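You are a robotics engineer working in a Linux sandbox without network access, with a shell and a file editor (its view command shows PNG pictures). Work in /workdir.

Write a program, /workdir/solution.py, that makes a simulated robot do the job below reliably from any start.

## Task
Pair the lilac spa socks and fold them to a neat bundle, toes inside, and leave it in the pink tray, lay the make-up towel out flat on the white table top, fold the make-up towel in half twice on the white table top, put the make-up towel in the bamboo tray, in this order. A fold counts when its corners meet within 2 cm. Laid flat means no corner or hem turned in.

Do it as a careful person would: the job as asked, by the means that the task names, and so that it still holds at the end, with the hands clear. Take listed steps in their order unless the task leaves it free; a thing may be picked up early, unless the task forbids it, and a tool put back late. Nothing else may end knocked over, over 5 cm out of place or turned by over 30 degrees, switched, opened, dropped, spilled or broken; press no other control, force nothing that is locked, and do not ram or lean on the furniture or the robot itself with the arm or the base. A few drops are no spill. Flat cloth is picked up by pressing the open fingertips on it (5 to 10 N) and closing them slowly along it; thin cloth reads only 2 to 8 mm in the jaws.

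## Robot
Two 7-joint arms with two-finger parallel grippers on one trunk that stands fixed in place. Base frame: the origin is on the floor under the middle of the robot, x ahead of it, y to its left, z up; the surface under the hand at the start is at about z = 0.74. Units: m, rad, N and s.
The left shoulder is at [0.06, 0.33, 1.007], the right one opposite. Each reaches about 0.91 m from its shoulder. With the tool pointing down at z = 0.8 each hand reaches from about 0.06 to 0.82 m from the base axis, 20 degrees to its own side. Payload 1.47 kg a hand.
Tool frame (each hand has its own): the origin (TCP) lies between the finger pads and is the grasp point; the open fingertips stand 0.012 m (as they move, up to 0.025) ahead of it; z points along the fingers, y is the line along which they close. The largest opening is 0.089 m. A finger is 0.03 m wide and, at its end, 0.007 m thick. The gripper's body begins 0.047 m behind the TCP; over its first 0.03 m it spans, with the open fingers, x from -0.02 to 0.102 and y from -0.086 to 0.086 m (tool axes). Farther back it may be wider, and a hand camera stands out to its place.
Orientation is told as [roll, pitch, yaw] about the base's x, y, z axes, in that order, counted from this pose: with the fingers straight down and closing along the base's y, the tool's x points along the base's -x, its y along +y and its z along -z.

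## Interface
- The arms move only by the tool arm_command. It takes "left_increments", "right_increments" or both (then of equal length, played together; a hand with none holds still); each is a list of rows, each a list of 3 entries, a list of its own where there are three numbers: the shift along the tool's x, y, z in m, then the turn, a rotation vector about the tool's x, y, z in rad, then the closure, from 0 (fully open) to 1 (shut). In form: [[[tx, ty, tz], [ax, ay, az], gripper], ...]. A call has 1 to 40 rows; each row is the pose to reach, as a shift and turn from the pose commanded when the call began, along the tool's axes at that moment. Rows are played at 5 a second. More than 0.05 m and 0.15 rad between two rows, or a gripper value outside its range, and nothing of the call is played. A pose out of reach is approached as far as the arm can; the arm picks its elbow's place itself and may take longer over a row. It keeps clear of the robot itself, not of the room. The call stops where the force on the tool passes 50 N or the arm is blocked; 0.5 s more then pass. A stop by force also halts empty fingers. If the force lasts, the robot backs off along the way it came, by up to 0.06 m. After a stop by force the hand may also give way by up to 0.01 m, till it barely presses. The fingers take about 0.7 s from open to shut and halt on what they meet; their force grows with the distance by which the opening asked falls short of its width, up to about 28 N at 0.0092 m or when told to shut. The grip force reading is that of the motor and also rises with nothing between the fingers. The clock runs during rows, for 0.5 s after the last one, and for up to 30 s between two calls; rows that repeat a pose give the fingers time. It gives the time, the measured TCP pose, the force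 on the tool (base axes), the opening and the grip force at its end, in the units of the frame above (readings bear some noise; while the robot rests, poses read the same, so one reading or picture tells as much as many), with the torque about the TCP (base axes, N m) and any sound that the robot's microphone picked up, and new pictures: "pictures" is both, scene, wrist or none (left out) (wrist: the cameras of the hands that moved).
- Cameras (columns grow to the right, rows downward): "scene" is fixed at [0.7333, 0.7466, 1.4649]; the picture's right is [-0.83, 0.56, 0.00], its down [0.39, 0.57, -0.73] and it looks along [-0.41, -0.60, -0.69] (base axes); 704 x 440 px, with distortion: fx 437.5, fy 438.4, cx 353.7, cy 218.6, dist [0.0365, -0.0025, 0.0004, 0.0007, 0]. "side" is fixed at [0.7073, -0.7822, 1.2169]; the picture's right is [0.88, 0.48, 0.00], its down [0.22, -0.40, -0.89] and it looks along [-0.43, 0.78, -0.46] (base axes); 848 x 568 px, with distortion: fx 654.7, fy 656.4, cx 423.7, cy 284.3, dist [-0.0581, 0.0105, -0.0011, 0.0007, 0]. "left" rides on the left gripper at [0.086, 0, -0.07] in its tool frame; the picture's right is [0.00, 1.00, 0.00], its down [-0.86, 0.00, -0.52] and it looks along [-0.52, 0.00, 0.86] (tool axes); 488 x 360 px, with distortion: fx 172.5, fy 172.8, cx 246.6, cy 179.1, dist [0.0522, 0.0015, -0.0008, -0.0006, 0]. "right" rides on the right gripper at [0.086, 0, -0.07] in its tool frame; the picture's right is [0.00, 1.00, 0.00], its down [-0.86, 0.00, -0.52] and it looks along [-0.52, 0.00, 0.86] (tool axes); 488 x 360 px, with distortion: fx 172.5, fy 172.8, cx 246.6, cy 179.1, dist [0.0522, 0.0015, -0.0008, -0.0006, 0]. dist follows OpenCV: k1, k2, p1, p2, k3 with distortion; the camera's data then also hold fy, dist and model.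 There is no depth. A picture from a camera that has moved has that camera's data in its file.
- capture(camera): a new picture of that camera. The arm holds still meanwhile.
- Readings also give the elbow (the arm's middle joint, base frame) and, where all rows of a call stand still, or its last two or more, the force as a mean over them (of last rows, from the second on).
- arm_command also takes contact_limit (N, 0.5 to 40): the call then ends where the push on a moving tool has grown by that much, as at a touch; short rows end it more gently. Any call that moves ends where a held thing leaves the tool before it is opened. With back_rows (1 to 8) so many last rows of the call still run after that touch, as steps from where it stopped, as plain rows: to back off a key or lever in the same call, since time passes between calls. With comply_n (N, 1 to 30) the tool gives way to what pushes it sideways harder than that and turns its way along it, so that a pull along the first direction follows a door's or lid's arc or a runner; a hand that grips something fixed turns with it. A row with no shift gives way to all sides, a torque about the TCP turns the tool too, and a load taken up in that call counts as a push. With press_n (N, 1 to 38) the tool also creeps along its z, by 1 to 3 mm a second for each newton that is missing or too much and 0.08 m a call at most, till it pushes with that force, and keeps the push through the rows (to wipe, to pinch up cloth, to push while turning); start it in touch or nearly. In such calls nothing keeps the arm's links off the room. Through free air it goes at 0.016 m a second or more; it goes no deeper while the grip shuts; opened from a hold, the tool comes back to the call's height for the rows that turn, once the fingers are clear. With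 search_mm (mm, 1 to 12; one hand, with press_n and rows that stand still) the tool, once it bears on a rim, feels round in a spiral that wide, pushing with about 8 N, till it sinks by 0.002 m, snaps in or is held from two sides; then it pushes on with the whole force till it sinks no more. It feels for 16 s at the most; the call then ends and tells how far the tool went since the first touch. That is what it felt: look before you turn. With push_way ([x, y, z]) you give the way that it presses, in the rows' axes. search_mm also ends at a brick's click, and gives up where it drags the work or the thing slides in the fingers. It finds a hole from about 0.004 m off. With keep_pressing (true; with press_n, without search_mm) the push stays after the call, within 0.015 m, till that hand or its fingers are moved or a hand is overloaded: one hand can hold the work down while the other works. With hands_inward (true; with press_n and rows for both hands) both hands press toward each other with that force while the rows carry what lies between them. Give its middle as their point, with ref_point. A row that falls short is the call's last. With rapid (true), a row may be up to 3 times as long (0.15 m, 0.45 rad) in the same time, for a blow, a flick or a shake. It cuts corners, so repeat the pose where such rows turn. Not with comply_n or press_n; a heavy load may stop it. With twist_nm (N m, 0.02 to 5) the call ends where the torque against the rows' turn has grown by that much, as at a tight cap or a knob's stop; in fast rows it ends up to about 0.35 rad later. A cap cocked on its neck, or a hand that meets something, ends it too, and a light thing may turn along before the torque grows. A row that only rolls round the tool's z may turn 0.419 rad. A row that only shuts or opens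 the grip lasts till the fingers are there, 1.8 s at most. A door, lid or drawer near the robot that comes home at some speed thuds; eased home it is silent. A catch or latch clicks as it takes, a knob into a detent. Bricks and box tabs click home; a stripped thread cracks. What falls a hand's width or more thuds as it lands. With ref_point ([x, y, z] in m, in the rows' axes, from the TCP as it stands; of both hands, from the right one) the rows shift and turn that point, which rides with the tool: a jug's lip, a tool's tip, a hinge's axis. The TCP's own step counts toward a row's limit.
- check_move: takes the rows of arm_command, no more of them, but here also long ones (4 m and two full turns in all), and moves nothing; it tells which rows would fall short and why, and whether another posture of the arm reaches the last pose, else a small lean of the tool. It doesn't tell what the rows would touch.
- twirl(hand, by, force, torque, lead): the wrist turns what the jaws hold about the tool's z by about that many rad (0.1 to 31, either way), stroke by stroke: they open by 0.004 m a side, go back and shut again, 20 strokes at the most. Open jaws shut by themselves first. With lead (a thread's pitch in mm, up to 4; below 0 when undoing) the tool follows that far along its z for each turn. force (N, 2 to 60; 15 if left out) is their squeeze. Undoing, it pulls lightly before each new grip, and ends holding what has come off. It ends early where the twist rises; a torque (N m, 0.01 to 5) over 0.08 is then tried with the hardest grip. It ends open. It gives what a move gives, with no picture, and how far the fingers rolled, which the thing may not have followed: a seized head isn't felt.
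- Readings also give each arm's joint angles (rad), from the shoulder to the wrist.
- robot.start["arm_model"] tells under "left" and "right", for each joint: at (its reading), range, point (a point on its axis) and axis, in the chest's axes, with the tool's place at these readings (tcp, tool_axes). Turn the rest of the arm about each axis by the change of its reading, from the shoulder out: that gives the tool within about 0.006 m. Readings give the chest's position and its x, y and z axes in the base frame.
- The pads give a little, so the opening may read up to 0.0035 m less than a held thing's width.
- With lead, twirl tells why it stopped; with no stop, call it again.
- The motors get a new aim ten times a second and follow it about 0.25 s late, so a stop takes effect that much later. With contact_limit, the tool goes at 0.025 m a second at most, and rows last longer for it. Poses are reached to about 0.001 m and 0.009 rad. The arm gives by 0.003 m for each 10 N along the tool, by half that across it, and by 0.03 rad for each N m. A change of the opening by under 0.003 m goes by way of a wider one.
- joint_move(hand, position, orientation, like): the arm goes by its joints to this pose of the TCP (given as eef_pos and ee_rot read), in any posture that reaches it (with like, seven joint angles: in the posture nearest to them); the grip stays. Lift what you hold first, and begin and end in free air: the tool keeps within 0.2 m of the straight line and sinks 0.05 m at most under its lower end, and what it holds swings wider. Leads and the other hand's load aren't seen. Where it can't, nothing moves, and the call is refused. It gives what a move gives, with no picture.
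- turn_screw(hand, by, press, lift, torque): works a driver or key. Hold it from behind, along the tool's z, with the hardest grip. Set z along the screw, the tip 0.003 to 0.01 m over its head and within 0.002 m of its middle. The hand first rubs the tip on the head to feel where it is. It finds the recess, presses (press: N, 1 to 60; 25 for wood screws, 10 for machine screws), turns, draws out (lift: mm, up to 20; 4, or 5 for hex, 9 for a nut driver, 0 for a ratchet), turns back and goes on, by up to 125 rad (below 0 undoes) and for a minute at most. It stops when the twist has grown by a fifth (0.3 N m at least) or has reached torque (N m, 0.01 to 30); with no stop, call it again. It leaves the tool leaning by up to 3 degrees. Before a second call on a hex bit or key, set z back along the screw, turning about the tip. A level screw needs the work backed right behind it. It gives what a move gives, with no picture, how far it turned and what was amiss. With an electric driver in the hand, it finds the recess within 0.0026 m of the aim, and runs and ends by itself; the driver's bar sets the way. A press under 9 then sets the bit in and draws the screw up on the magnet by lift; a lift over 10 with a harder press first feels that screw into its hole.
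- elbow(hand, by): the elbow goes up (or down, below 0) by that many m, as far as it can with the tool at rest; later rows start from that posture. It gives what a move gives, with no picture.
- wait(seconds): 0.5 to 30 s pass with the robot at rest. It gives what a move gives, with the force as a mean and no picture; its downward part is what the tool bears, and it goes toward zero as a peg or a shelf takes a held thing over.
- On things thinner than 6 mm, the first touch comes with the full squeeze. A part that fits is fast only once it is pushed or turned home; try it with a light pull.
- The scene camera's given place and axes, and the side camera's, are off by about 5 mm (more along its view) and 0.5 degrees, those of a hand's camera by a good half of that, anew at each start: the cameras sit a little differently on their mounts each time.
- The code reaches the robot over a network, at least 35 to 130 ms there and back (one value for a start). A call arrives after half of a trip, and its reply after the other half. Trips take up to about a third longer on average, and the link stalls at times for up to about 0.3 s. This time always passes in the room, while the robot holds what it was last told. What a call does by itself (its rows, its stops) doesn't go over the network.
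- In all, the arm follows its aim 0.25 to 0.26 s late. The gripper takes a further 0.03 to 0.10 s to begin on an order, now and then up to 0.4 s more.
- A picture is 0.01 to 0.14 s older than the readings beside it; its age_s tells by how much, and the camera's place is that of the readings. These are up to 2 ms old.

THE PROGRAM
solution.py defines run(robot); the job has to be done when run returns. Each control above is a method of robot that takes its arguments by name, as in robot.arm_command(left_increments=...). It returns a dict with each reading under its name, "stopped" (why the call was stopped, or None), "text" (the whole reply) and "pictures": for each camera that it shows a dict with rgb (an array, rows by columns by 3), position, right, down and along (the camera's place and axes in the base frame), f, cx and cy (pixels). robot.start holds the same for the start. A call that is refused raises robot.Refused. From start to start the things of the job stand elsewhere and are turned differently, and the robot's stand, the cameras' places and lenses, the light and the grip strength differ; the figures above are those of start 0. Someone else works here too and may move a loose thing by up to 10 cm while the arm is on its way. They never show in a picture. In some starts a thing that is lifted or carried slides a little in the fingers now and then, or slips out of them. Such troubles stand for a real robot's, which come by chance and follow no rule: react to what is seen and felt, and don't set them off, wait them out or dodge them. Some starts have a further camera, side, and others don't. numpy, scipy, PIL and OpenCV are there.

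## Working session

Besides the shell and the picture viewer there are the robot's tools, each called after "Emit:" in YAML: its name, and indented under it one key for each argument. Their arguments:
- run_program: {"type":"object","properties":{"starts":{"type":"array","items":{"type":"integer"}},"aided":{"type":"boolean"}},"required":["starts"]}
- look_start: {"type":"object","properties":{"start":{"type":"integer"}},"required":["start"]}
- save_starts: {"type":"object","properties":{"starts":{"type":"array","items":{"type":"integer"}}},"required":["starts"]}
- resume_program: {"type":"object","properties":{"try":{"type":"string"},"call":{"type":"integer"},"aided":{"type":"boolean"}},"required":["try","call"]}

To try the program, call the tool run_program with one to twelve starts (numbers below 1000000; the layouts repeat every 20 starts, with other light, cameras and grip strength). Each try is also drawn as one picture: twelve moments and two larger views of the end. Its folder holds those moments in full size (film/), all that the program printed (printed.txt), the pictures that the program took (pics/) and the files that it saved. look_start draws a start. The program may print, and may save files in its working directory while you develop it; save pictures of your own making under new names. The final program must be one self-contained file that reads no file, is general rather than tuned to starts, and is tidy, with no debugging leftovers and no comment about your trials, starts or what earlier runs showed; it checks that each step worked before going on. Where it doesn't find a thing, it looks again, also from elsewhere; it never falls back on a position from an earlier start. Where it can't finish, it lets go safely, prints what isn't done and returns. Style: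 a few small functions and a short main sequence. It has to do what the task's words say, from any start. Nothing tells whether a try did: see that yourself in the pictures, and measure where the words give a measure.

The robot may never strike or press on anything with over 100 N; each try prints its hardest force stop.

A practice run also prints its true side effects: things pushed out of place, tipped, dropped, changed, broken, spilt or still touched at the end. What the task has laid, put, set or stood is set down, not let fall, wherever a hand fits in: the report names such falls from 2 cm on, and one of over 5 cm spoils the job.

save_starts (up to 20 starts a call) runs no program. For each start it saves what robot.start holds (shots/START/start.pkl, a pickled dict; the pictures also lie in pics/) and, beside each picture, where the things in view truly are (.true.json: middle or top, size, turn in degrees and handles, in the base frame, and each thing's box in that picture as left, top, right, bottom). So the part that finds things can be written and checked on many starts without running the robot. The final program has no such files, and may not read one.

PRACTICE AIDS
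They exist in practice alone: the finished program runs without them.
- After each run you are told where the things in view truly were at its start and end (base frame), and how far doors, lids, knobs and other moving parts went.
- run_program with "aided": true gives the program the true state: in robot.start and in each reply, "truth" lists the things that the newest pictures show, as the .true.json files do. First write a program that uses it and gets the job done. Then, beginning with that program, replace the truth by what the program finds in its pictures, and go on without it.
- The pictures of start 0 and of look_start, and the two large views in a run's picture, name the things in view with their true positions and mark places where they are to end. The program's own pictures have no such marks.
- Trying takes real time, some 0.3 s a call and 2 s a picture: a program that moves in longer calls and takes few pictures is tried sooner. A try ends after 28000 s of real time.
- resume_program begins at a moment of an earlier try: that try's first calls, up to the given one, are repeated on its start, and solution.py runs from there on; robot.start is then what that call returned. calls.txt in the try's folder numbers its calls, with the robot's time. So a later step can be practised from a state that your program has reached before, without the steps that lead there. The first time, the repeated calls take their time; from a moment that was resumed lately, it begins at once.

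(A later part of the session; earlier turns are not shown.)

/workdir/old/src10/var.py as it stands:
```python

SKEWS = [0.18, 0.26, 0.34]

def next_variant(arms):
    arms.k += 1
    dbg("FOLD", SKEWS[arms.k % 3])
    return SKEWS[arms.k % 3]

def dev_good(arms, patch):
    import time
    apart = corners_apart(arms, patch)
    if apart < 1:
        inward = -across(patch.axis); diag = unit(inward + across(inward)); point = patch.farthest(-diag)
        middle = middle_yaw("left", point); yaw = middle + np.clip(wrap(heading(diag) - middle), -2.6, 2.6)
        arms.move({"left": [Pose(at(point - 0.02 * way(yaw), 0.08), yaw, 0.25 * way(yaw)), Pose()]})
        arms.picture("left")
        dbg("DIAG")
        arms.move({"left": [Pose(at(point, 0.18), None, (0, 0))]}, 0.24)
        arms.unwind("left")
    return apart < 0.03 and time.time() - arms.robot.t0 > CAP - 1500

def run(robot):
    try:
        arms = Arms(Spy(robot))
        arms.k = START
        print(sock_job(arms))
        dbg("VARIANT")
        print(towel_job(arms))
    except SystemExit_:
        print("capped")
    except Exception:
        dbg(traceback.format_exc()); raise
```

View /workdir/dev/b.png

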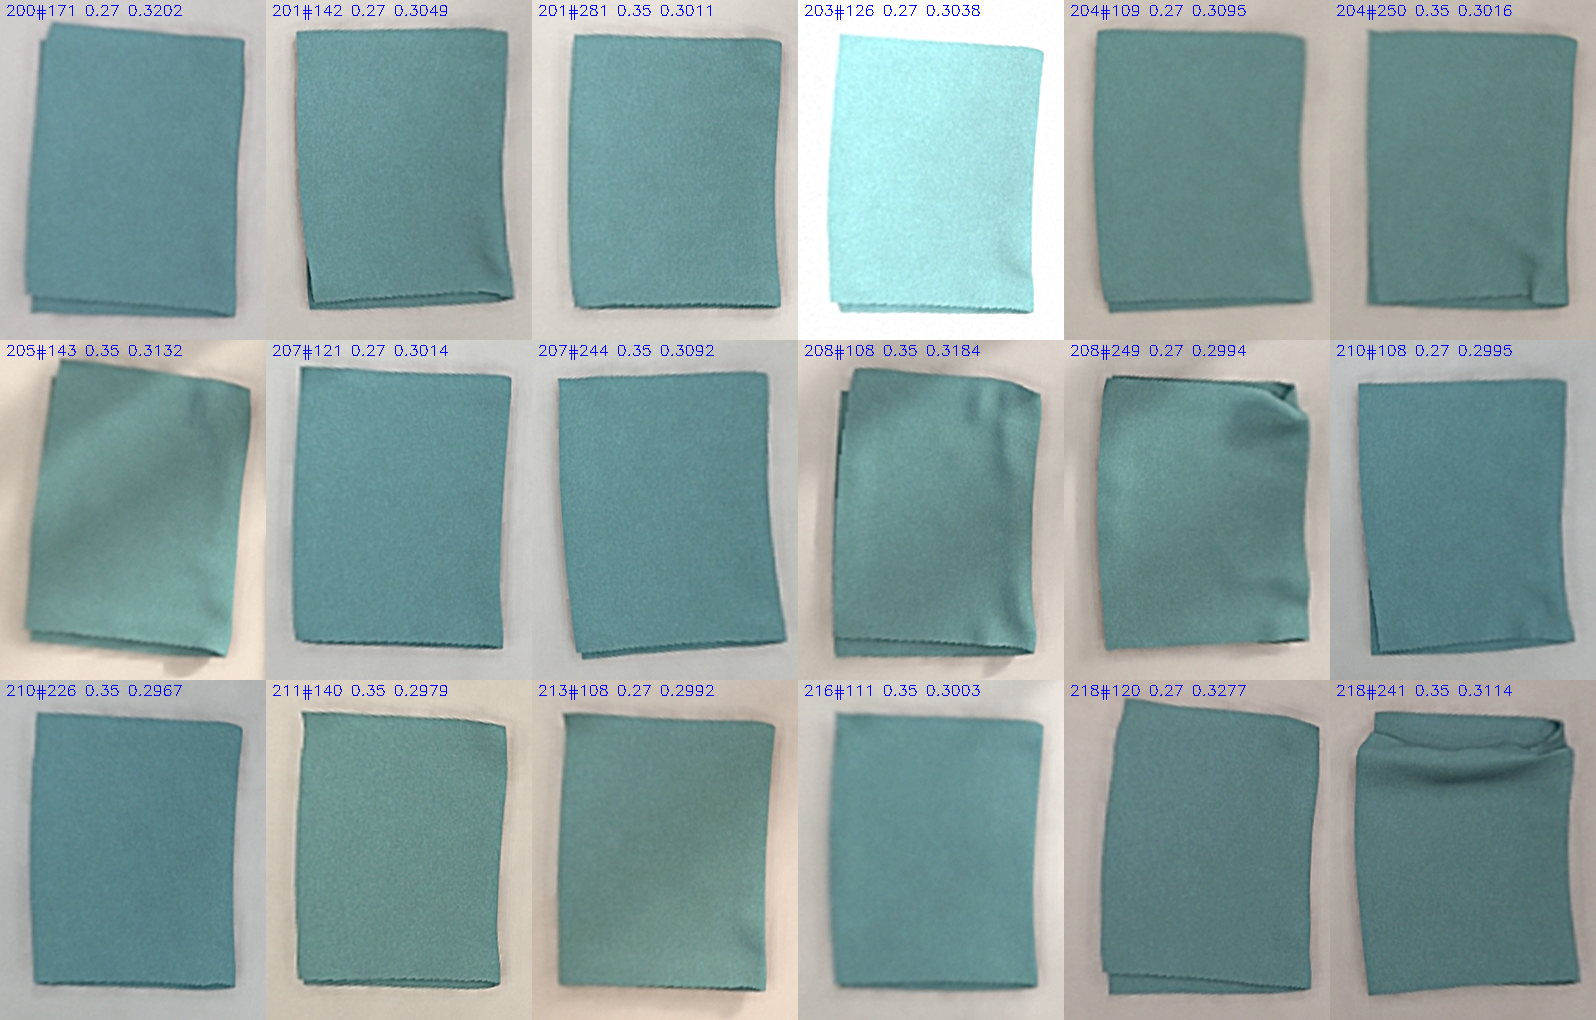

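View /workdir/dev/a.png

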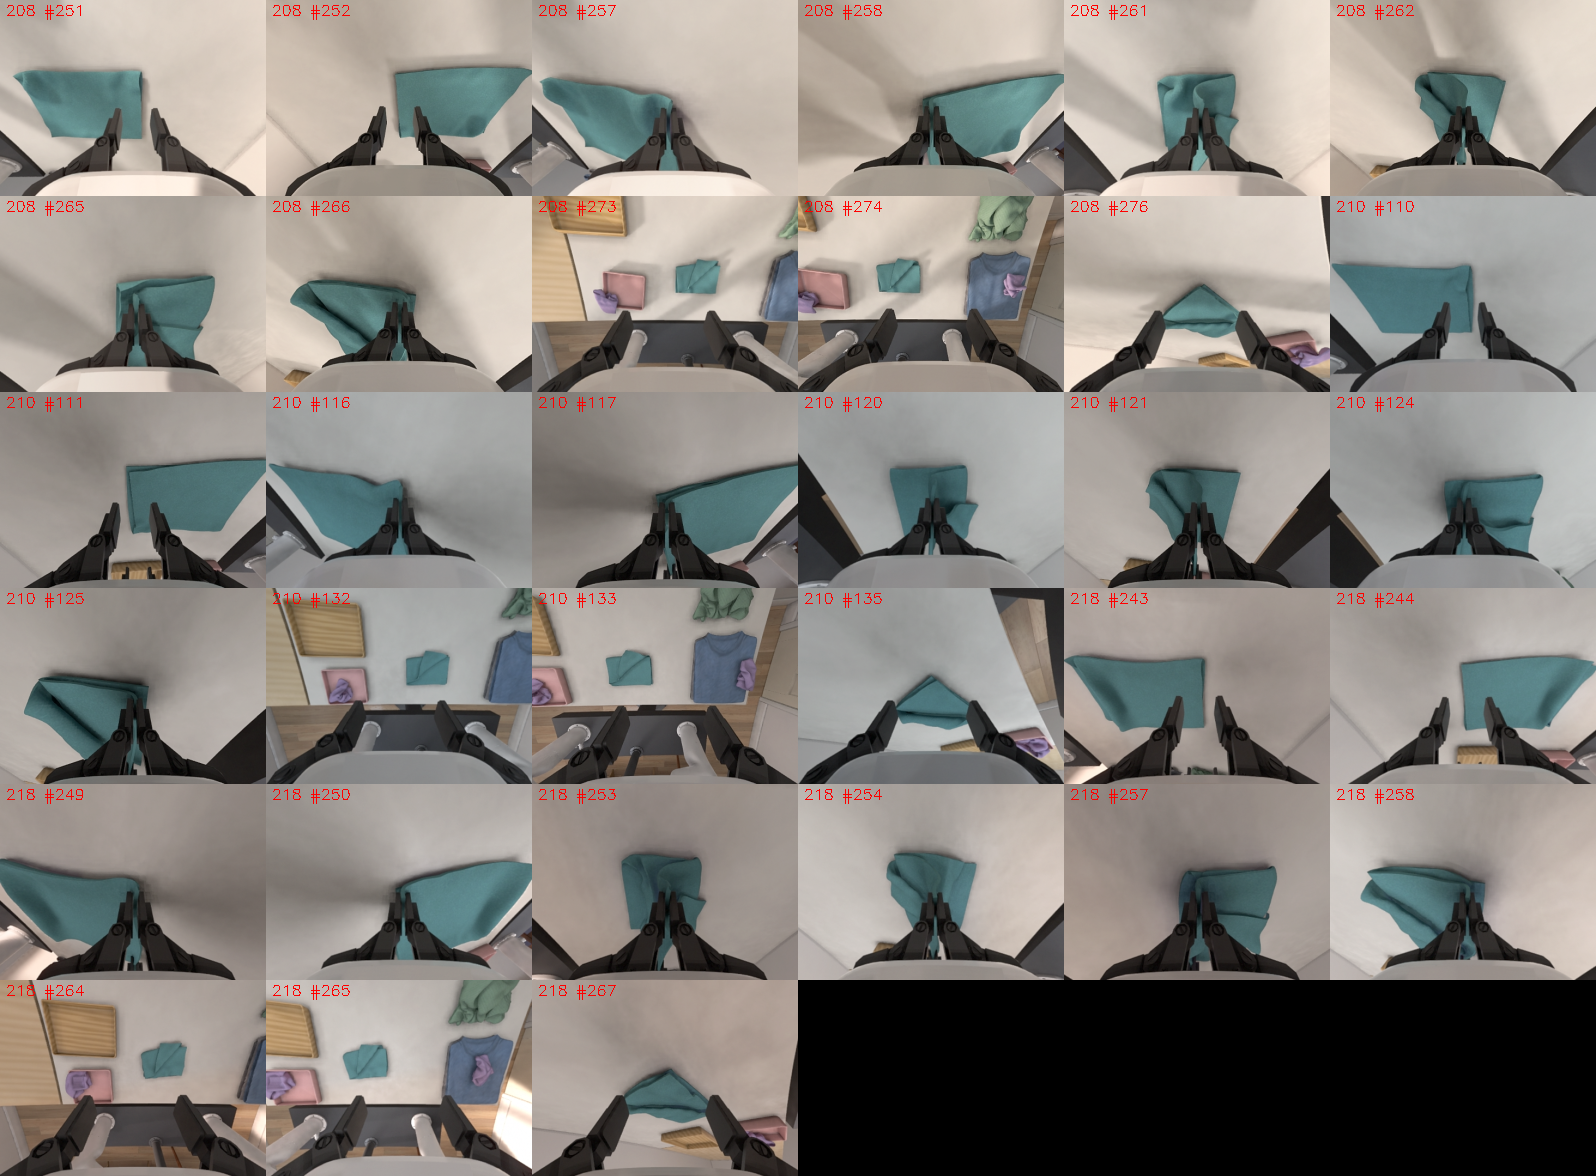

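```bash
cd /workdir; ls src dev; wc -l src/*; cat src/h_towel.py src/i_main.py
```

```text
dev:
a.png
b.png
cp.py
crop.py
d1.py
dbg.py
e1.py
e2.py
e3.py
e4.py
e5.py
e6.py
e7.py
ed.py
f2.py
f2p.py
fin.py
fl.py
full.py
grips.py
h1.py
h2.py
h3.py
hg.py
ins.py
insp.py
insp2.py
kin.py
lg.py
lib.py
lib0.py
lk.py
lk2.py
looks.py
m0.png
m12.png
m18.png
m6.png
mix.py
mk.sh
mock.py
mont.py
o17.py
ob1.py
pl.py
pm.py
res.py
runpics.py
sd.py
sd15.py
sel.py
seq.py
socks.py
sum.sh
t2.py
t_cal.py
t_fit.py
t_flat.py
t_hem.py
t_ik.py
t_mock.py
t_plan.py
t_q6.py
t_reach.py
t_sock.py
t_sock2.py
t_sock3.py
t_tray.py
tc.py
tops.py
tow.py
v1.py
v2.py
v3.py
var.py
vis.py
w1.py
w2.py
xc.py
z1.py
z2.py
z3.py
z4.py
z5.py
z6.py

src:
a_head.py
b_geo.py
c_see.py
d_sock_see.py
e_arms.py
f_cloth.py
g_socks.py
h_towel.py
i_main.py
   32 src/a_head.py
   54 src/b_geo.py
  240 src/c_see.py
  117 src/d_sock_see.py
  125 src/e_arms.py
  406 src/f_cloth.py
  177 src/g_socks.py
  191 src/h_towel.py
   10 src/i_main.py
 1352 total
# ---------------------------------------------------------------- the towel

TOWEL_ROUNDS = 30


def lies_flat(mask):
    """Whether the towel shows its full size and four whole corners."""
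    found = corners(mask)
    if len(found) != 4 or area(mask) < 0.955 * TOWEL.prod():
        return False
    sides = np.sort([gap(a.point, b.point) for a, b in zip(found, found[1:] + found[:1])])
    dbg("FLAT?", sides.round(3))
    return all(sides > TOWEL[[1, 1, 0, 0]] - 0.025) and all(abs(c.angle - 90) < 14 and c.missing < 0.008 for c in found)


def upper_hem(table, mask):
    """The two ends of the long hem that lies uppermost on a towel folded along its diagonal, and the way into it."""
    rim, inside, hems = outline(mask)[::2], clearance(~mask), []
    ends = rim[list(np.unravel_index(spatial.distance.cdist(rim, rim).argmax(), (len(rim),) * 2))]
    for corner in corners(mask):
        near, far = sorted(ends, key=lambda end: gap(end, corner.point))
        if gap(near, corner.point) > 0.17 and gap(far, corner.point) > 0.33:
            line, inward = np.linspace(corner.point, far, 200), across(unit(far - corner.point))
            hidden = line[sample(inside, line) > 0.015]
            contrast = table.line_contrast(hidden, inward) if len(hidden) > 30 else 0.03
            hems.append((contrast, corner.point, far, inward * np.sign(inward @ corner.inward)))
    dbg("HEMS", [(round(float(h[0]), 3), h[1].round(2).tolist(), round(gap(h[1], h[2]), 3)) for h in hems])
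    if not hems:
        raise Mishap("no long hem of the towel shows")
    return max(hems, key=lambda hem: hem[0])[1:]


def spread_by(arms, mask, room, one, two, inward):
    """Lifts the towel by the two ends of a long hem, draws it taut and lays it down on its other face."""
    left, right = sorted((one, two), key=lambda end: -end[1])
    along, turn = unit(left - right), wrap(math.pi / 2 - heading(left - right))
    nips = [Nip(hand, end - 0.014 * SIGN[hand] * along, inward, 0.03, 0.003, turn)
            for hand, end in zip(HANDS, (left, right))]
    take(arms, nips, "towel", mask)
    half, trailing = gap(left, right) / 2 - 0.05, -X * np.sign(turned(inward, turn)[0])
    arms.move({nip.hand: [Pose(at(nip.point - 0.008 * SIGN[nip.hand] * along + 0.03 * inward, 0.12)),
                          Pose(at((0.5, room[1] + SIGN[nip.hand] * half), 0.38), nip.yaw + turn, (0, 0))]
               for nip in nips}, 0.18)
    offsets, hang = stretch(arms, room[1], 2 * half + 0.12), TOWEL[1] - 0.022
    drape(arms, {hand: room + offset - (hang - TOWEL[1] / 2) * trailing for hand, offset in offsets.items()},
          trailing, hang, run_up=0.14, lean=0.55, doubt=0.022)
    let_go(arms, {hand: -0.035 * trailing for hand in HANDS})


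def open_out(arms, mask, taken, room, layered):
    """Finds a diagonal of the crumpled towel in the air, lays it down and spreads it by the hem that then shows."""
    offsets = hold_by_ends(arms, pick_up_heap(arms, mask, taken, layered), "towel", math.hypot(*TOWEL), room[1])
    drape(arms, {hand: room + offset - 0.1 * X for hand, offset in offsets.items()}, X, 0.25)
    let_go(arms, {hand: 0.025 * SIGN[hand] * Y for hand in HANDS})
    table, mask = find_cloth(arms, "towel")
    dbg("LOOK M")
    spread_by(arms, mask, room, *upper_hem(table, mask))


def flatten(arms, table, mask, layered):
    """One step towards a towel that lies flat."""
    taken = table.taken(but=mask)
    room = free_spot(taken, box(0.33, 0.58), (0.5, -0.05))[1]
    dbg("ROOM", room)
    pairs = [(a.flaw + b.flaw + abs(gap(a.point, b.point) - TOWEL[0] + 0.006) / 0.01, a, b)
             for a, b in itertools.combinations(corners(mask), 2) if abs(unit(a.point - b.point)[1]) > 0.3]
    flaw, a, b = min(pairs, key=lambda entry: entry[0], default=(99, None, None))
    dbg("PAIR", flaw)
    if flaw < 7 and area(mask) > 0.65 * TOWEL.prod():
        inward = across(unit(a.point - b.point))
        spread_by(arms, mask, room, a.point, b.point, inward * np.sign(inward @ (a.inward + b.inward)))
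    else:
        open_out(arms, mask, taken, room, layered)


def sight(arms, patch):
    """The towel's outline as seen from two opposite sides, so that the camera's errors cancel in a mean."""
    middle, sights = middle_yaw("left", patch.centre), []
    offset = (heading(across(patch.axis)) - middle) % math.pi
    for turn in np.clip([offset - math.pi, offset], -2.8, 2.8):
        arms.move({"left": [Pose(at(patch.centre, 0.31), middle + turn, (0, 0), OPEN)], "right": [parked("right")]})
        mask = Table([arms.picture("left")]).cloth("towel")
        if not mask.any():
            raise Mishap("the towel isn't where it was expected")
        sights.append(Patch(mask, patch.axis))
    arms.unwind("left")
    dbg("SIGHT", [[round(float(v), 4) for v in (s.length, s.width, s.filled)] for s in sights])
    return sights


def corner_of(sights, outward):
    return np.mean([patch.farthest(outward) for patch in sights], 0)


def fold_hanging(arms, mask, taken, sights):
    """The first fold: lifts the towel by the middles of its long hems, so that its halves hang together, and lays
    it down with the crease to the left. The pleats are pinched askew, which sets the lower half a little farther
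    off: it has the longer way round the second crease."""
    onward, skew, pleats, points = sights[0].axis, next_variant(arms), [], {}
    for hand in HANDS:
        out = -SIGN[hand] * across(onward)
        middle = (corner_of(sights, out + onward) + corner_of(sights, out - onward)) / 2
        point = edge_of(mask, middle - 0.04 * out, out) - 0.016 * out - 0.003 * onward
        pleats.append(Pleat(hand, point, turned(onward, skew), 0.05))
        points[hand] = point - 0.002 * out
    take(arms, pleats, "towel", mask)
    hang = sights[0].length / 2 - 0.02
    shift = free_spot(taken, box(0.34, 0.36), (0.495, -0.01))[1] + 0.1 * Y - sights[0].centre
    dbg("CREASE", (sights[0].centre + shift).round(3))
    arms.move({pleat.hand: [Pose(at(points[pleat.hand], hang + 0.06), pleat.yaw - skew, (0, 0))] for pleat in pleats}, 0.13)
    drape(arms, {hand: point + shift for hand, point in points.items()}, -onward, hang, run_up=0.15, lean=0.5,
          doubt=0.003)
    let_go(arms, {hand: 0.035 * onward for hand in HANDS})


def fold_over(arms, mask, sights):
    """The second fold: turns the far edge over onto the near one. The outer ply falls short by the way round the
    crease, so the inner one is laid a little too far."""
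    onward, nips, goals = -sights[0].axis, [], []
    for hand, inset, beyond in zip(HANDS, (0.03, 0.02), (0.006, 0.01)):
        side = -SIGN[hand] * across(onward)
        start, goal = (corner_of(sights, side + out) + 0.002 * out - inset * side for out in (-onward, onward))
        depth = np.clip(0.023 + 0.7 * (gap(start, goal) - TOWEL[1] - 0.006), 0.026 if hand == "left" else 0.023, 0.034)
        dbg("SIDE", hand, round(gap(start, goal), 4), round(depth, 4))
        nips.append(Clamp(hand, start, onward, depth, 0.007, crowded=-side))
        goals.append(goal + beyond * onward)
    creases = [(nip.point - nip.depth * onward + goal) / 2 for nip, goal in zip(nips, goals)]
    fold(arms, nips, creases, goals, "towel", mask, under=0.013, lean=0.2)
    arms.move({hand: [Pose(opening=arms.width(hand) + 0.008), Pose(),
                      Pose(at(goal + 0.02 * onward, 0.028), None, (0, 0), 0.025)]
               for hand, goal in zip(HANDS, goals)}, 0.06)
    arms.move({hand: [Pose(at(goal + 0.03 * onward, 0.12))] for hand, goal in zip(HANDS, goals)}, 0.13)


def ply_steps(pic, corner, ways, height):
    """How far the top ply's edges lie inside the outline at a corner, along the two ways into the cloth. An edge
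    shows as a step from shade to light."""
    places = corner + np.moveaxis(np.mgrid[-0.04:0.1:0.001, -0.04:0.1:0.001], 0, -1) @ ways
    view = View(pic, np.dstack([places, np.full(places.shape[:2], TABLE + height)]))
    cloth, shade, steps = ndimage.binary_opening(view.shows("towel"), iterations=2), np.log(view.light + 1), []
    for inside, light in ((cloth, shade), (cloth.T, shade.T)):
        rise = ndimage.gaussian_filter(light, (1.3, 3), order=(1, 0))
        edges = (rise > 0.018) & (rise == ndimage.maximum_filter1d(rise, 5, 0))
        first = inside.any(0).argmax() + (max(steps[0], 15) + 8 if steps else 18)
        depths = [np.flatnonzero(line[rim:rim + 55]).max(initial=0) for line, rim in zip(edges.T, inside.argmax(0))]
        near, far = (int(np.median(depths[start:start + 15] or [55])) for start in (first, first + 25))
        steps.append(max(near, far - 6))
    return np.array(steps) / 1000


def corners_apart(arms, pack, floor=0.0):
    """How far apart the four corners of the twice folded towel lie, seen from close above. The pack's axis points
    away from them."""
    if not pack.measures(*TOWEL / 2, 0.025, 0.025):
        return math.inf
    ways = np.array([-across(pack.axis), pack.axis])
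    corner = pack.farthest(-ways.sum(0))
    aim = corner - 0.012 * ways.sum(0)
    out = unit(aim - SHOULDER["left"])
    arms.move({"left": [Pose(at(aim - 0.054 * out, 0.12), middle_yaw("left", aim), 0.3 * out, OPEN), Pose()],
               "right": [parked("right"), Pose()]})
    steps = ply_steps(arms.picture("left"), corner, ways, floor + 0.015)
    dbg("STEPS", [steps.tolist(), pack.centre.round(4).tolist(), corner.round(4).tolist(), ways[0].round(3).tolist(), floor])
    return math.hypot(*steps)


def towel_job(arms):
    """Spreads, folds and stows the towel; each round does the step that its present shape calls for."""
    folds = 0
    for tries in range(TOWEL_ROUNDS):
        try:
            table, mask = find_cloth(arms, "towel")
            patch = Patch(mask)
            dbg("LOOK", arms.robot.n, folds, round(area(mask), 4), round(patch.length, 3), round(patch.width, 3), round(patch.filled, 2), [(round(c.angle), round(1000 * c.missing)) for c in corners(mask)])
            if lies_flat(mask):
                folds = 1
                fold_hanging(arms, mask, table.taken(but=mask), sight(arms, patch))
            elif folds and patch.measures(TOWEL[1], TOWEL[0] / 2, 0.02, np.array([0.032, 0.018])):
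                folds = 2
                fold_over(arms, mask, sight(arms, Patch(mask, X)))
            elif folds == 2 and dev_good(arms, patch):
                folds = 0
                if stow(arms, "towel", "bamboo", mask, (-across(patch.axis), 0.012, 0.07), lambda pack: corners_apart(arms, pack, TRAY_FLOOR) < 9e9 or True):
                    return True
            else:
                layered, folds = folds > 0 or tries % 2 == 1, 0
                flatten(arms, table, mask, layered)
        except Mishap as mishap:
            dbg("MISHAP", mishap)
            put_down(arms)
    return False
# ---------------------------------------------------------------- the job

def run(robot):
    arms = Arms(robot)
    if not sock_job(arms):
        print("Not done: the socks aren't folded in the pink tray, and the towel wasn't begun.")
    elif not towel_job(arms):
        print("Not done: the socks are in the pink tray, but the towel isn't folded in the bamboo tray.")
    else:
        print("Done: the socks are in the pink tray and the towel is in the bamboo tray.")
```

```bash
cd /workdir; cat src/f_cloth.py; cat dev/var.py; cat dev/mk.sh; cat dev/full.py
```

```text
# ---------------------------------------------------------------- handling cloth

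def survey(arms, y=-0.03):
    """Looks at the table from above with both hands."""
    paths = {hand: [Pose(at((0.43, y + 0.17 * SIGN[hand]), 0.415), SIGN[hand] * math.pi, 0.3 * X, OPEN)]
             for hand in HANDS}
    arms.move(paths)
    for hand in HANDS:
        arms.unwind(hand)
    arms.move(paths)
    return Table([arms.picture(hand) for hand in HANDS])


def find_cloth(arms, colour):
    """The table and the cloth of that colour on it, looked for from up to three places."""
    for y in (-0.03, 0.22, -0.28):
        table = survey(arms, y)
        mask = table.cloth(colour)
        if mask.any():
            return table, mask
    raise Mishap(f"no {colour} is to be seen")


def parked(hand):
    return Pose(at((0.38, 0.39 * SIGN[hand]), 0.4), SIGN[hand] * math.pi, (0, 0), OPEN)


class Nip:
    """A pinch at the edge of cloth that is at most so thick: one fingertip holds it down at some depth, and the other
    sweeps the edge up to it. The wrist keeps room for the turn that is to follow on the way to the goal, and the
    camera keeps off the crowded side."""
    force, steepest, options = 6, 0.55, {"press_n": 6}

    def __init__(self, hand, edge, inward, depth=0.034, thick=0.001, turn=0.0, goal=None, crowded=(0, 0)):
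        self.hand, self.inward, self.depth, self.thick = hand, inward, depth, thick
        self.point, self.opening, self.rise, self.felt = edge + depth * inward, depth + 0.012, 0.35 * thick, thick
        middles = middle_yaw(hand, edge), middle_yaw(hand, edge if goal is None else goal) - turn
        yaws = [yaw for yaw in heading(inward) + math.pi * np.arange(-3.5, 4) if way(yaw) @ crowded >= 0]
        self.yaw = min(yaws, key=lambda yaw: max(abs(yaw - middle) for middle in middles))
        needed = in_reach(hand, np.r_[at(self.point, 0), 0, 0, 0, 0])[4:6]
        share = unit(needed) @ across(inward)
        self.tilt = across(inward) * np.linalg.norm(needed) * share / max(share ** 2, 0.25)

    def pose(self, inner, opening):
        """The pose with the inner fingertip at that place and the outer one lower by the cloth's thickness."""
        lean = min(self.rise / (opening + 0.007), 2.2 * self.rise / self.opening, self.steepest)
        along = hand_axes(0.0, lean * self.inward + self.tilt)[:, 2]
        closing = np.r_[math.cos(lean) * self.inward, math.sin(lean)]
        place = inner - opening / 2 * closing + 0.013 * (opening / OPEN) ** 2.5 * along
        return Pose(place, self.yaw, lean * self.inward + self.tilt, opening)

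    def above(self, height):
        return self.pose(at(self.point, self.thick + height + 0.015 * np.linalg.norm(self.tilt)), self.opening)

    def feel(self, pressed):
        """Notes the cloth's thickness from the place at which the hand presses on it; gives the inner fingertip's."""
        inner = at(self.point, 0) + pressed - self.pose(at(self.point, 0), self.opening).parts[0]
        self.felt = inner[2] - TABLE - 0.015 * np.linalg.norm(self.tilt)
        dbg("THICK", round(self.felt, 4), self.thick, self.tilt.round(2))
        return inner

    def closing(self, inner):
        """The poses that shut the fingers."""
        self.rise = np.clip(self.felt - 0.0005, self.rise, self.thick)
        return [self.pose(inner, opening) for opening in [*np.linspace(self.opening, 0, 8), 0]]


class Pleat(Nip):
    """A pinch within flat cloth: both fingertips slide alike, so that the ridge rises right over the point."""

    def __init__(self, hand, point, square, opening):
        super().__init__(hand, point - (opening / 2 - 0.012) * square, square, opening - 0.012, 0.0)

    def pose(self, inner, opening):
        return super().pose(inner - np.r_[(self.opening - opening) / 2 * self.inward, 0], opening)

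    def closing(self, inner):
        return [self.pose(inner, opening) for opening in [*np.linspace(self.opening, 0.016, 6), 0, 0]]


class Clamp(Nip):
    """A pinch at the edge of two plies that mustn't slide on each other: the inner fingertip bears down hard and
    stays where it is, as the hand and its fingers move by turns in small steps."""
    force, steepest, options = 10, 0.36, {}

    def closing(self, inner):
        self.rise, poses = np.clip(self.felt + 0.0005, self.rise, 0.009), []
        openings = np.linspace(self.opening, 0.006, 8)
        for wider, narrower in zip(openings, openings[1:]):
            spot = inner + np.r_[0.005 * (1 - narrower / self.opening) * self.inward, 0]
            poses += [Pose(*self.pose(spot, (wider + narrower) / 2).parts[:3]), Pose(opening=narrower)]
        return [*poses[:-1], Pose(opening=0), Pose()]


def press(arms, hands, force=6):
    """Sinks the open fingertips until they bear on what lies under them."""
    for _ in range(6):
        arms.move({hand: [Pose()] * 4 for hand in hands}, press_n=force)
        if all(arms.reply[hand + "_force"][2] > 0.6 * force for hand in hands):
            return
    raise Mishap("the fingers found nothing to press on")


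def lift_check(arms, hands):
    arms.move({hand: [Pose(arms.place(hand) + [0, 0, 0.012]), Pose()] for hand in hands})
    if not all(arms.holds(hand) for hand in hands):
        raise Mishap("the fingers caught no cloth")


def check_unmoved(arms, nips, colour, mask):
    """Compares what the hovering hands see round their pinches with the map that these were planned on. A fresh map
    that shows the same as the one that was doubted last is trusted."""
    if (arms.doubted ^ mask).sum() < 0.06 * mask.sum():
        return
    for nip in nips:
        close = Table([arms.picture(nip.hand)], (0.003 + nip.thick / 2,))
        distance = np.linalg.norm(GRID - nip.point, axis=2)
        differs = (close.mask(colour) ^ mask) & close.seen & (distance < (0.13 if nip.thick else 0.26))
        dbg("UNMOVED", nip.hand, round(float((clearance(~differs) - 0.02 * distance - 0.3 * nip.thick).max()), 4))
        if (clearance(~differs) > 0.008 + 0.02 * distance + 0.3 * nip.thick).sum() > 10:
            arms.doubted = mask
            raise Mishap(f"the {colour} has been moved")


def reach_for(arms, nips, colour, mask):
    """Brings the open fingertips down to their pinches; a hand that is idle gets out of the way."""
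    arms.move({**{hand: [parked(hand)] for hand in HANDS if not arms.holds(hand)},
               **{nip.hand: [nip.above(0.11)] for nip in nips}})
    check_unmoved(arms, nips, colour, mask)
    arms.move({nip.hand: [nip.above(0.007), Pose()] for nip in nips}, 0.15)


def take(arms, nips, colour, mask):
    """Pinches up the cloth with one hand or both."""
    reach_for(arms, nips, colour, mask)
    press(arms, [nip.hand for nip in nips], nips[0].force)
    arms.move({nip.hand: nip.closing(nip.feel(arms.place(nip.hand))) for nip in nips}, **nips[0].options)
    lift_check(arms, [nip.hand for nip in nips])
    shots(arms, [nip.hand for nip in nips])


def let_go(arms, away):
    """Opens the hands named and draws each off along its vector, which strokes the edge flat, and then upward."""
    arms.move({hand: [Pose(opening=max(arms.opening[hand], arms.width(hand) + 0.026)), Pose(),
                      Pose(arms.place(hand) + [*shift, 0.01]), Pose(arms.place(hand) + [*shift, 0.12])]
               for hand, shift in away.items()}, 0.13)


def put_down(arms):
    """After a mishap: draws the empty or lower hand back, then sets down on the table whatever is still held."""
    for hand in sorted(HANDS, key=lambda hand: (arms.holds(hand), arms.place(hand)[2])):
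        place = arms.place(hand)
        try:
            if arms.holds(hand) and not arms.holds(OTHER[hand]) and place[2] > TABLE + 0.05:
                spot = np.clip(place[:2], (0.42, -0.15), (0.6, 0.08))
                arms.move({hand: [Pose([*spot, place[2]])]})
                arms.move({hand: [Pose(at(spot, 0.07), middle_yaw(hand, spot), (0, 0))]})
                arms.move({hand: [Pose(at(spot, 0.015))]}, contact_limit=3)
            let_go(arms, {hand: (0.02 if arms.place(hand)[2] < TABLE + 0.1 else 0.12) * SIGN[hand] * Y})
            arms.unwind(hand)
            arms.move({hand: [parked(hand)]})
        except (Mishap, arms.robot.Refused):
            continue


def fold(arms, nips, creases, goals, colour, mask, under, lean=0.45):
    """Turns pinched edges over their crease points and holds them at their goals, on cloth that thick."""
    take(arms, nips, colour, mask)
    paths = {}
    for nip, crease, goal in zip(nips, creases, goals):
        reach, onward = gap(nip.point, crease), unit(goal - crease)
        end, yaw = goal - nip.depth * onward, nip.yaw + wrap(heading(onward) - heading(nip.inward))
        paths[nip.hand] = [Pose(at(nip.point + 0.24 * reach * nip.inward, 0.54 * reach)),
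                           Pose(at(crease, 0.95 * reach + under / 2), (nip.yaw + yaw) / 2, (0, 0)),
                           Pose(at(end - 0.4 * reach * onward, under + 0.6 * reach), yaw, -0.67 * lean * onward),
                           Pose(at(end - 0.06 * reach * onward, under + 0.2 * reach), yaw, -lean * onward),
                           Pose(at(end, under + 0.008))]
    arms.move({hand: path[:3] for hand, path in paths.items()}, 0.12)
    shots(arms, paths)
    arms.move({hand: path[3:] for hand, path in paths.items()}, 0.1)
    shots(arms, paths)


def drape(arms, ends, trailing, hang, under=0.0, run_up=0.08, lean=0.3, doubt=0.03):
    """Lays cloth that hangs so far from the hands, give or take the doubt, by drawing it to their end points while
    it trails behind. Its hem is dragged over the run-up, so that it can't roll under."""
    def pose(end, behind, height, share=1.0):
        return Pose(at(end + behind * trailing, height), None, share * lean * trailing)

    landed = hang - 0.015 - doubt / 2
    arms.move({hand: [pose(end, hang + run_up, hang + 0.045 + doubt / 2), Pose(), Pose()]
               for hand, end in ends.items()}, 0.17)
    shots(arms, [])
    arms.move({hand: [pose(end, hang + run_up - 0.02, hang + 1.5 * doubt - 0.002), pose(end, landed, landed),
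                      pose(end, 0.03, under + 0.025, 0.67), pose(end, 0, under + 0.01, 0.67)]
               for hand, end in ends.items()}, 0.14)
    shots(arms, [])


def stretch(arms, y, most):
    """Draws the hands apart until the cloth between them is taut; gives their places for a little slack."""
    arms.move({hand: [Pose([*arms.place(hand)[:1], y + SIGN[hand] * most / 2, arms.place(hand)[2]])]
               for hand in HANDS}, 0.03, contact_limit=1.8)
    half = gap(arms.place("left"), arms.place("right")) / 2 - 0.006
    dbg("SPAN", 2 * half + 0.012)
    return {hand: SIGN[hand] * half * Y for hand in HANDS}


def pinch_heap(arms, hand, spot, closing, openings=(0.06,)):
    """Pinches up cloth of unknown height from above, with the first of the openings that catches some."""
    arms.move({hand: [Pose(at(spot, 0.2), Nip(hand, spot, closing).yaw, (0, 0), openings[0]), Pose(at(spot, 0.06))],
               OTHER[hand]: [parked(OTHER[hand]), Pose()]})
    for opening in openings:
        arms.move({hand: [Pose(opening=opening), Pose(at(spot, 0.008))]}, contact_limit=5)
        press(arms, [hand])
        arms.move({hand: [Pose(opening=step) for step in [*np.linspace(opening, 0.015, 4)[1:], 0]]}, press_n=6)
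        dbg("PINCH", opening, arms.width(hand))
        with contextlib.suppress(Mishap):
            return lift_check(arms, [hand])
    raise Mishap("the fingers caught no cloth")


# ---------------------------------------------------------------- the trays

class Tray:
    """A tray, whose middle and long axis are looked for with the left hand from up to three places."""

    def __init__(self, arms, colour):
        self.colour = colour
        arms.unwind("left")
        for spot in ((0.48, 0.36), (0.52, 0.5), (0.45, 0.2)):
            arms.move({"left": [Pose(at(spot, 0.4), math.pi / 2, (0.15, 0), OPEN)], "right": [parked("right")]})
            found = find_tray(arms.picture("left"), colour)
            if found:
                self.centre, self.axis = found
                return
        raise Mishap(f"the {colour} tray isn't to be seen")

    def update(self, pic):
        self.centre, self.axis = find_tray(pic, self.colour, (self.centre, self.axis))

    def footprint(self):
        return paint(self.centre + turned(box(*TRAYS[self.colour]), heading(self.axis)))

    def cloth(self, arms, colour):
        """Looks into the tray; gives the cloth of that colour in and around it."""
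        out = unit(self.centre - SHOULDER["left"])
        arms.move({"left": [Pose(at(self.centre - 0.08 * out, 0.3), middle_yaw("left", self.centre), 0.45 * out, OPEN)]})
        pic = arms.picture("left")
        self.update(pic)
        return Table([pic], (TRAY_FLOOR + 0.01,)).cloth(colour, self.footprint())


def half_turn(old, new):
    """The least turn that brings one axis into line with another."""
    return wrap(2 * (heading(new) - heading(old))) / 2


def lay_in_tray(arms, tray, colour, mask, inward, thick, depth, lean=0.3):
    """Grips all layers of folded cloth from one side and sets it down in the tray; gives the way in which the cloth
    then lies from its gripped edge."""
    pack = Patch(mask)
    edge = edge_of(mask, pack.centre, -inward, 0.06)
    turn = min(half_turn(pack.axis, tray.axis) + math.pi * np.array([-1, 0, 1]),
               key=lambda turn: 0.006 * abs(turn) + overreach("left", tray.centre + turned(edge - pack.centre, turn)))
    nip = Nip("left", edge, inward, depth, thick, turn, tray.centre)
    hang = gap(nip.point, edge_of(mask, pack.centre, inward, 0.06))
    take(arms, [nip], colour, mask)
    height = 0.06 + 1.3 * hang
    arms.move({"left": [Pose(at(nip.point + 0.3 * hang * inward, height), None, lean * inward),
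                        Pose(at(tray.centre, height), nip.yaw + turn, lean * turned(inward, turn))]}, 0.13)
    tray.update(arms.picture("left"))
    shots(arms, [])
    turn += half_turn(turned(pack.axis, turn), tray.axis)
    end, inward = tray.centre + turned(nip.point - pack.centre, turn), turned(inward, turn)
    touch = end + (hang - 0.008 - 0.04 * lean) * inward
    arms.move({"left": [Pose(at(touch, height), nip.yaw + turn, lean * inward),
                        Pose(at(touch, hang + 0.026 - 0.02 * lean)),
                        Pose(at(end, TRAY_FLOOR + 0.01 + thick / 2), None, min(0.83 * lean, 0.4) * inward)]}, 0.08)
    shots(arms, ["left"])
    arms.move({"left": [Pose(at(end - 0.015 * inward, TRAY_FLOOR + 0.012 + thick / 2), opening=0.04)]})
    let_go(arms, {"left": 0 * inward})
    return inward


def empty_tray(arms, tray, colour):
    """Brings cloth that lies in the tray or over its rim back to the table."""
    for _ in range(4):
        mask, inside = tray.cloth(arms, colour), tray.footprint()
        if not (mask & inside).any():
            return
        depth = np.minimum(clearance(~mask), clearance(inside) + clearance(~inside) - 0.04)
        spot = GRID[np.unravel_index(depth.argmax(), depth.shape)]
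        dbg("EMPTY", spot)
        with contextlib.suppress(Mishap):
            pinch_heap(arms, "left", spot, across(unit(spot - SHOULDER["left"])))
            arms.move({"left": [Pose(at(spot, 0.38), None, (0, 0))]}, 0.15)
        put_down(arms)


def stow(arms, colour, tray_colour, mask, grip, intact):
    """Puts folded cloth in a tray and tells whether it lies inside, still intact. If not, it is taken out again."""
    tray = Tray(arms, tray_colour)
    try:
        inward = lay_in_tray(arms, tray, colour, mask, *grip)
        mask = tray.cloth(arms, colour)
        dbg("TRAY", tray_colour, "end", tray.centre.round(3), round(area(mask & ~tray.footprint()), 4), mask.any() and [round(float(v), 3) for v in (Patch(mask).length, Patch(mask).width, Patch(mask).filled, area(mask))])
        if mask.any() and area(mask & ~tray.footprint()) < 0.0005 and intact(Patch(mask, across(inward))):
            return True
    except Mishap as mishap:
        dbg("MISHAP", mishap)
        put_down(arms)
    empty_tray(arms, tray, colour)
    return False


# ---------------------------------------------------------------- finding the ends of crumpled cloth in the air

HANG = np.array([0.46, -0.03])
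HANG_HEIGHT = 0.71


def hanging(hand):
    return Pose(at(HANG, HANG_HEIGHT), middle_yaw(hand, HANG), 1.3 * unit(HANG - SHOULDER[hand]))


def passing(hand, length):
    """A pose halfway up, near enough to the other hand's for cloth of that length."""
    return Pose(at(HANG + min(0.13, 0.4 * length) * SIGN[hand] * Y, 0.41), SIGN[hand] * 3.2,
                0.9 * unit(HANG - SHOULDER[hand]))


def watching(hand, x=0.0, height=0.41):
    """A pose beside the hanging cloth, with the camera below the fingers and looking level."""
    return Pose(at(HANG + (x, 0.2 * SIGN[hand]), height), SIGN[hand] * 1.5 * math.pi, -1.1 * SIGN[hand] * Y, OPEN)


def lowest_tip(pics, colour, depth):
    """The lowest place of the hanging cloth: the bottom of the space that has its colour in all pictures."""
    space = at(HANG, 0) + np.moveaxis(np.mgrid[-0.17:0.15:0.004, -depth:depth:0.004, 0.06:0.68:0.004], 0, -1)
    hull = np.all([View(pic, space.reshape(-1, *space.shape[2:])).shows(colour) for pic in pics], 0)
    labels, count = ndimage.label(hull.reshape(space.shape[:3]))
    points = space[labels == 1 + np.bincount(labels.ravel())[1:].argmax()] if count else space[:0, 0, 0]
    if len(points) < 60:
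        raise Mishap(f"no {colour} hangs from the hand")
    bottom = points[:, 2].min()
    return np.r_[points[points[:, 2] < bottom + 0.02, :2].mean(0), bottom]


def catch_tip(arms, hand, colour):
    """Grips the lowest tip of what hangs from the other hand; gives the length that hangs."""
    forward = np.array([0, -SIGN[hand], 0])
    for _ in range(3):
        arms.move({hand: [watching(hand)]})
        height = lowest_tip([arms.picture(hand)], colour, 0.004)[2] - TABLE
        pics = []
        for x in (-0.13, 0.09):
            arms.move({hand: [watching(hand, x, height + 0.05), Pose(), Pose()]})
            pics.append(arms.picture(hand))
        tip = lowest_tip(pics, colour, 0.15)
        dbg("TIP", tip.round(3), round(TABLE + HANG_HEIGHT - tip[2], 3))
        aim = tip + [0, 0, 0.009] + 0.028 * forward
        arms.move({hand: [Pose(aim - 0.1 * forward, None, 1.25 * forward[:2])]})
        arms.move({hand: [Pose(aim), Pose(), Pose(opening=0)]}, 0.12)
        if arms.holds(hand):
            return TABLE + HANG_HEIGHT - tip[2]
        arms.move({hand: [Pose(opening=OPEN), Pose(aim - 0.12 * forward)]})
    raise Mishap(f"the hanging {colour} wasn't caught")


def pick_up_heap(arms, mask, taken, layered):
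    """Hangs crumpled cloth from one hand and gives that hand. Of cloth that lies in layers only the top one is
    pinched, so that they fall apart."""
    clear = clearance(taken)
    tips = [tip for tip in corners(mask) if sample(clear, tip.point)[0] > 0.05 and tip.point[0] > 0.29]
    if layered or not tips:
        depth = clearance(~mask) * (GRID[..., 0] > 0.27)
        inner = GRID[depth >= min(0.9 * depth.max(), 0.05)]
        spot, inward, openings = inner[inner.sum(1).argmin()], Patch(mask).axis, dev_openings()
    else:
        tip = min(tips, key=lambda tip: tip.angle)
        spot, inward, openings = tip.point + 0.03 * tip.inward, tip.inward, (0.06,)
    hand = "left" if spot[1] > 0 else "right"
    pinch_heap(arms, hand, spot, inward, openings)
    arms.move({hand: [Pose(at(spot + 0.2 * (HANG - spot), 0.3)), hanging(hand)],
               OTHER[hand]: [Pose(), watching(OTHER[hand])]})
    return hand


def hold_by_ends(arms, upper, colour, full_length, y):
    """Passes hanging cloth from hand to hand by its lowest tip until the hands hold its two farthest ends."""
    length = catch_tip(arms, OTHER[upper], colour)
    for _ in range(3):
        arms.move({hand: [passing(hand, length)] for hand in HANDS})
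        arms.move({upper: [Pose(opening=OPEN), Pose(at(HANG + 0.23 * SIGN[upper] * Y, 0.41))]})
        arms.move({OTHER[upper]: [hanging(OTHER[upper])], upper: [watching(upper)]})
        length, upper = catch_tip(arms, upper, colour), OTHER[upper]
        if length > full_length - 0.035:
            break
    lower = OTHER[upper]
    arms.move({upper: [passing(upper, length)], lower: [Pose(at(HANG + 0.14 * SIGN[lower] * Y, 0.33))]})
    arms.move({hand: [Pose(at((0.5, y + SIGN[hand] * (length / 2 - 0.035)), 0.38), SIGN[hand] * 1.5 * math.pi,
                           -0.3 * SIGN[hand] * Y)] for hand in HANDS})
    return stretch(arms, y, length + 0.06)



def dump_socks(arms):
    for _ in range(3):
        table = survey(arms); mask = table.cloth("sock") & (GRID[..., 1] < 0.3) & (GRID[..., 1] > -0.33)
        if area(mask) < 0.02: return
        socks, _ = fit_socks(mask, table.seen, 2 if area(mask) > 0.045 else 1)
        socks = sorted(socks, key=lambda s: s.ankle[0])
        spots = {h: max((s.ankle + 0.13 * s.leg, s.ankle + 0.12 * s.foot), key=lambda p: SIGN[h] * p[1]) for h, s in zip(HANDS, socks)}
        arms.move({h: [Pose(at(p, 0.12), None, (0, 0), 0.05), Pose(at(p, 0.01))] for h, p in spots.items()})
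        press(arms, list(spots))
        arms.move({h: [Pose(opening=o) for o in (0.035, 0.02, 0.008, 0)] for h in spots}, press_n=6)
        goal = {"left": (0.33, 0.47), "right": (0.42, -0.6)}
        try:
            arms.move({h: [Pose(at(p, 0.36)), Pose(at(goal[h], 0.36)), Pose(at(goal[h], 0.1)), Pose(opening=OPEN), Pose(at(goal[h], 0.3))] for h, p in spots.items()}, 0.24)
        except Mishap:
            put_down(arms)



SKEWS = [0.27, 0.35]
ORDER = [200, 201, 203, 204, 205, 207, 208, 210, 211, 213, 216, 218]

def next_variant(arms):
    arms.k += 1
    dbg("FOLD", SKEWS[arms.k % 2])
    return SKEWS[arms.k % 2]

def dev_openings():
    return [(0.026, 0.036, 0.05), (0.034, 0.05)][ORDER.index(START) // 2 % 2]

def dev_good(arms, patch):
    apart = corners_apart(arms, patch)
    inward = -across(patch.axis); diag = unit(inward + across(inward)); point = patch.farthest(-diag)
    middle = middle_yaw("left", point); yaw = middle + np.clip(wrap(heading(diag) - middle), -2.6, 2.6)
    arms.move({"left": [Pose(at(point - 0.02 * way(yaw), 0.08), yaw, 0.25 * way(yaw)), Pose()], "right": [parked("right"), Pose()]})
    arms.picture("left")
    dbg("DIAG", [point.round(4).tolist(), inward.round(3).tolist()])
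    arms.move({"left": [Pose(at(point, 0.18), None, (0, 0))]}, 0.24)
    arms.unwind("left")
    return False

def run(robot):
    try:
        arms = Arms(Spy(robot))
        arms.k = ORDER.index(START)
        dump_socks(arms)
        dbg("VARIANT")
        print(towel_job(arms))
    except SystemExit_:
        print("capped")
    except Exception:
        dbg(traceback.format_exc()); raise
cd /workdir; cat src/*.py dev/dbg.py dev/$1.py > solution.py; python -m pyflakes solution.py 2>/dev/null | head; python -c "import ast;ast.parse(open('solution.py').read())"; date

_run = run
def run(robot):
    try:
        _run(Spy(robot))
    except SystemExit_:
        print("capped")
    except Exception:
        dbg(traceback.format_exc()); raise
```

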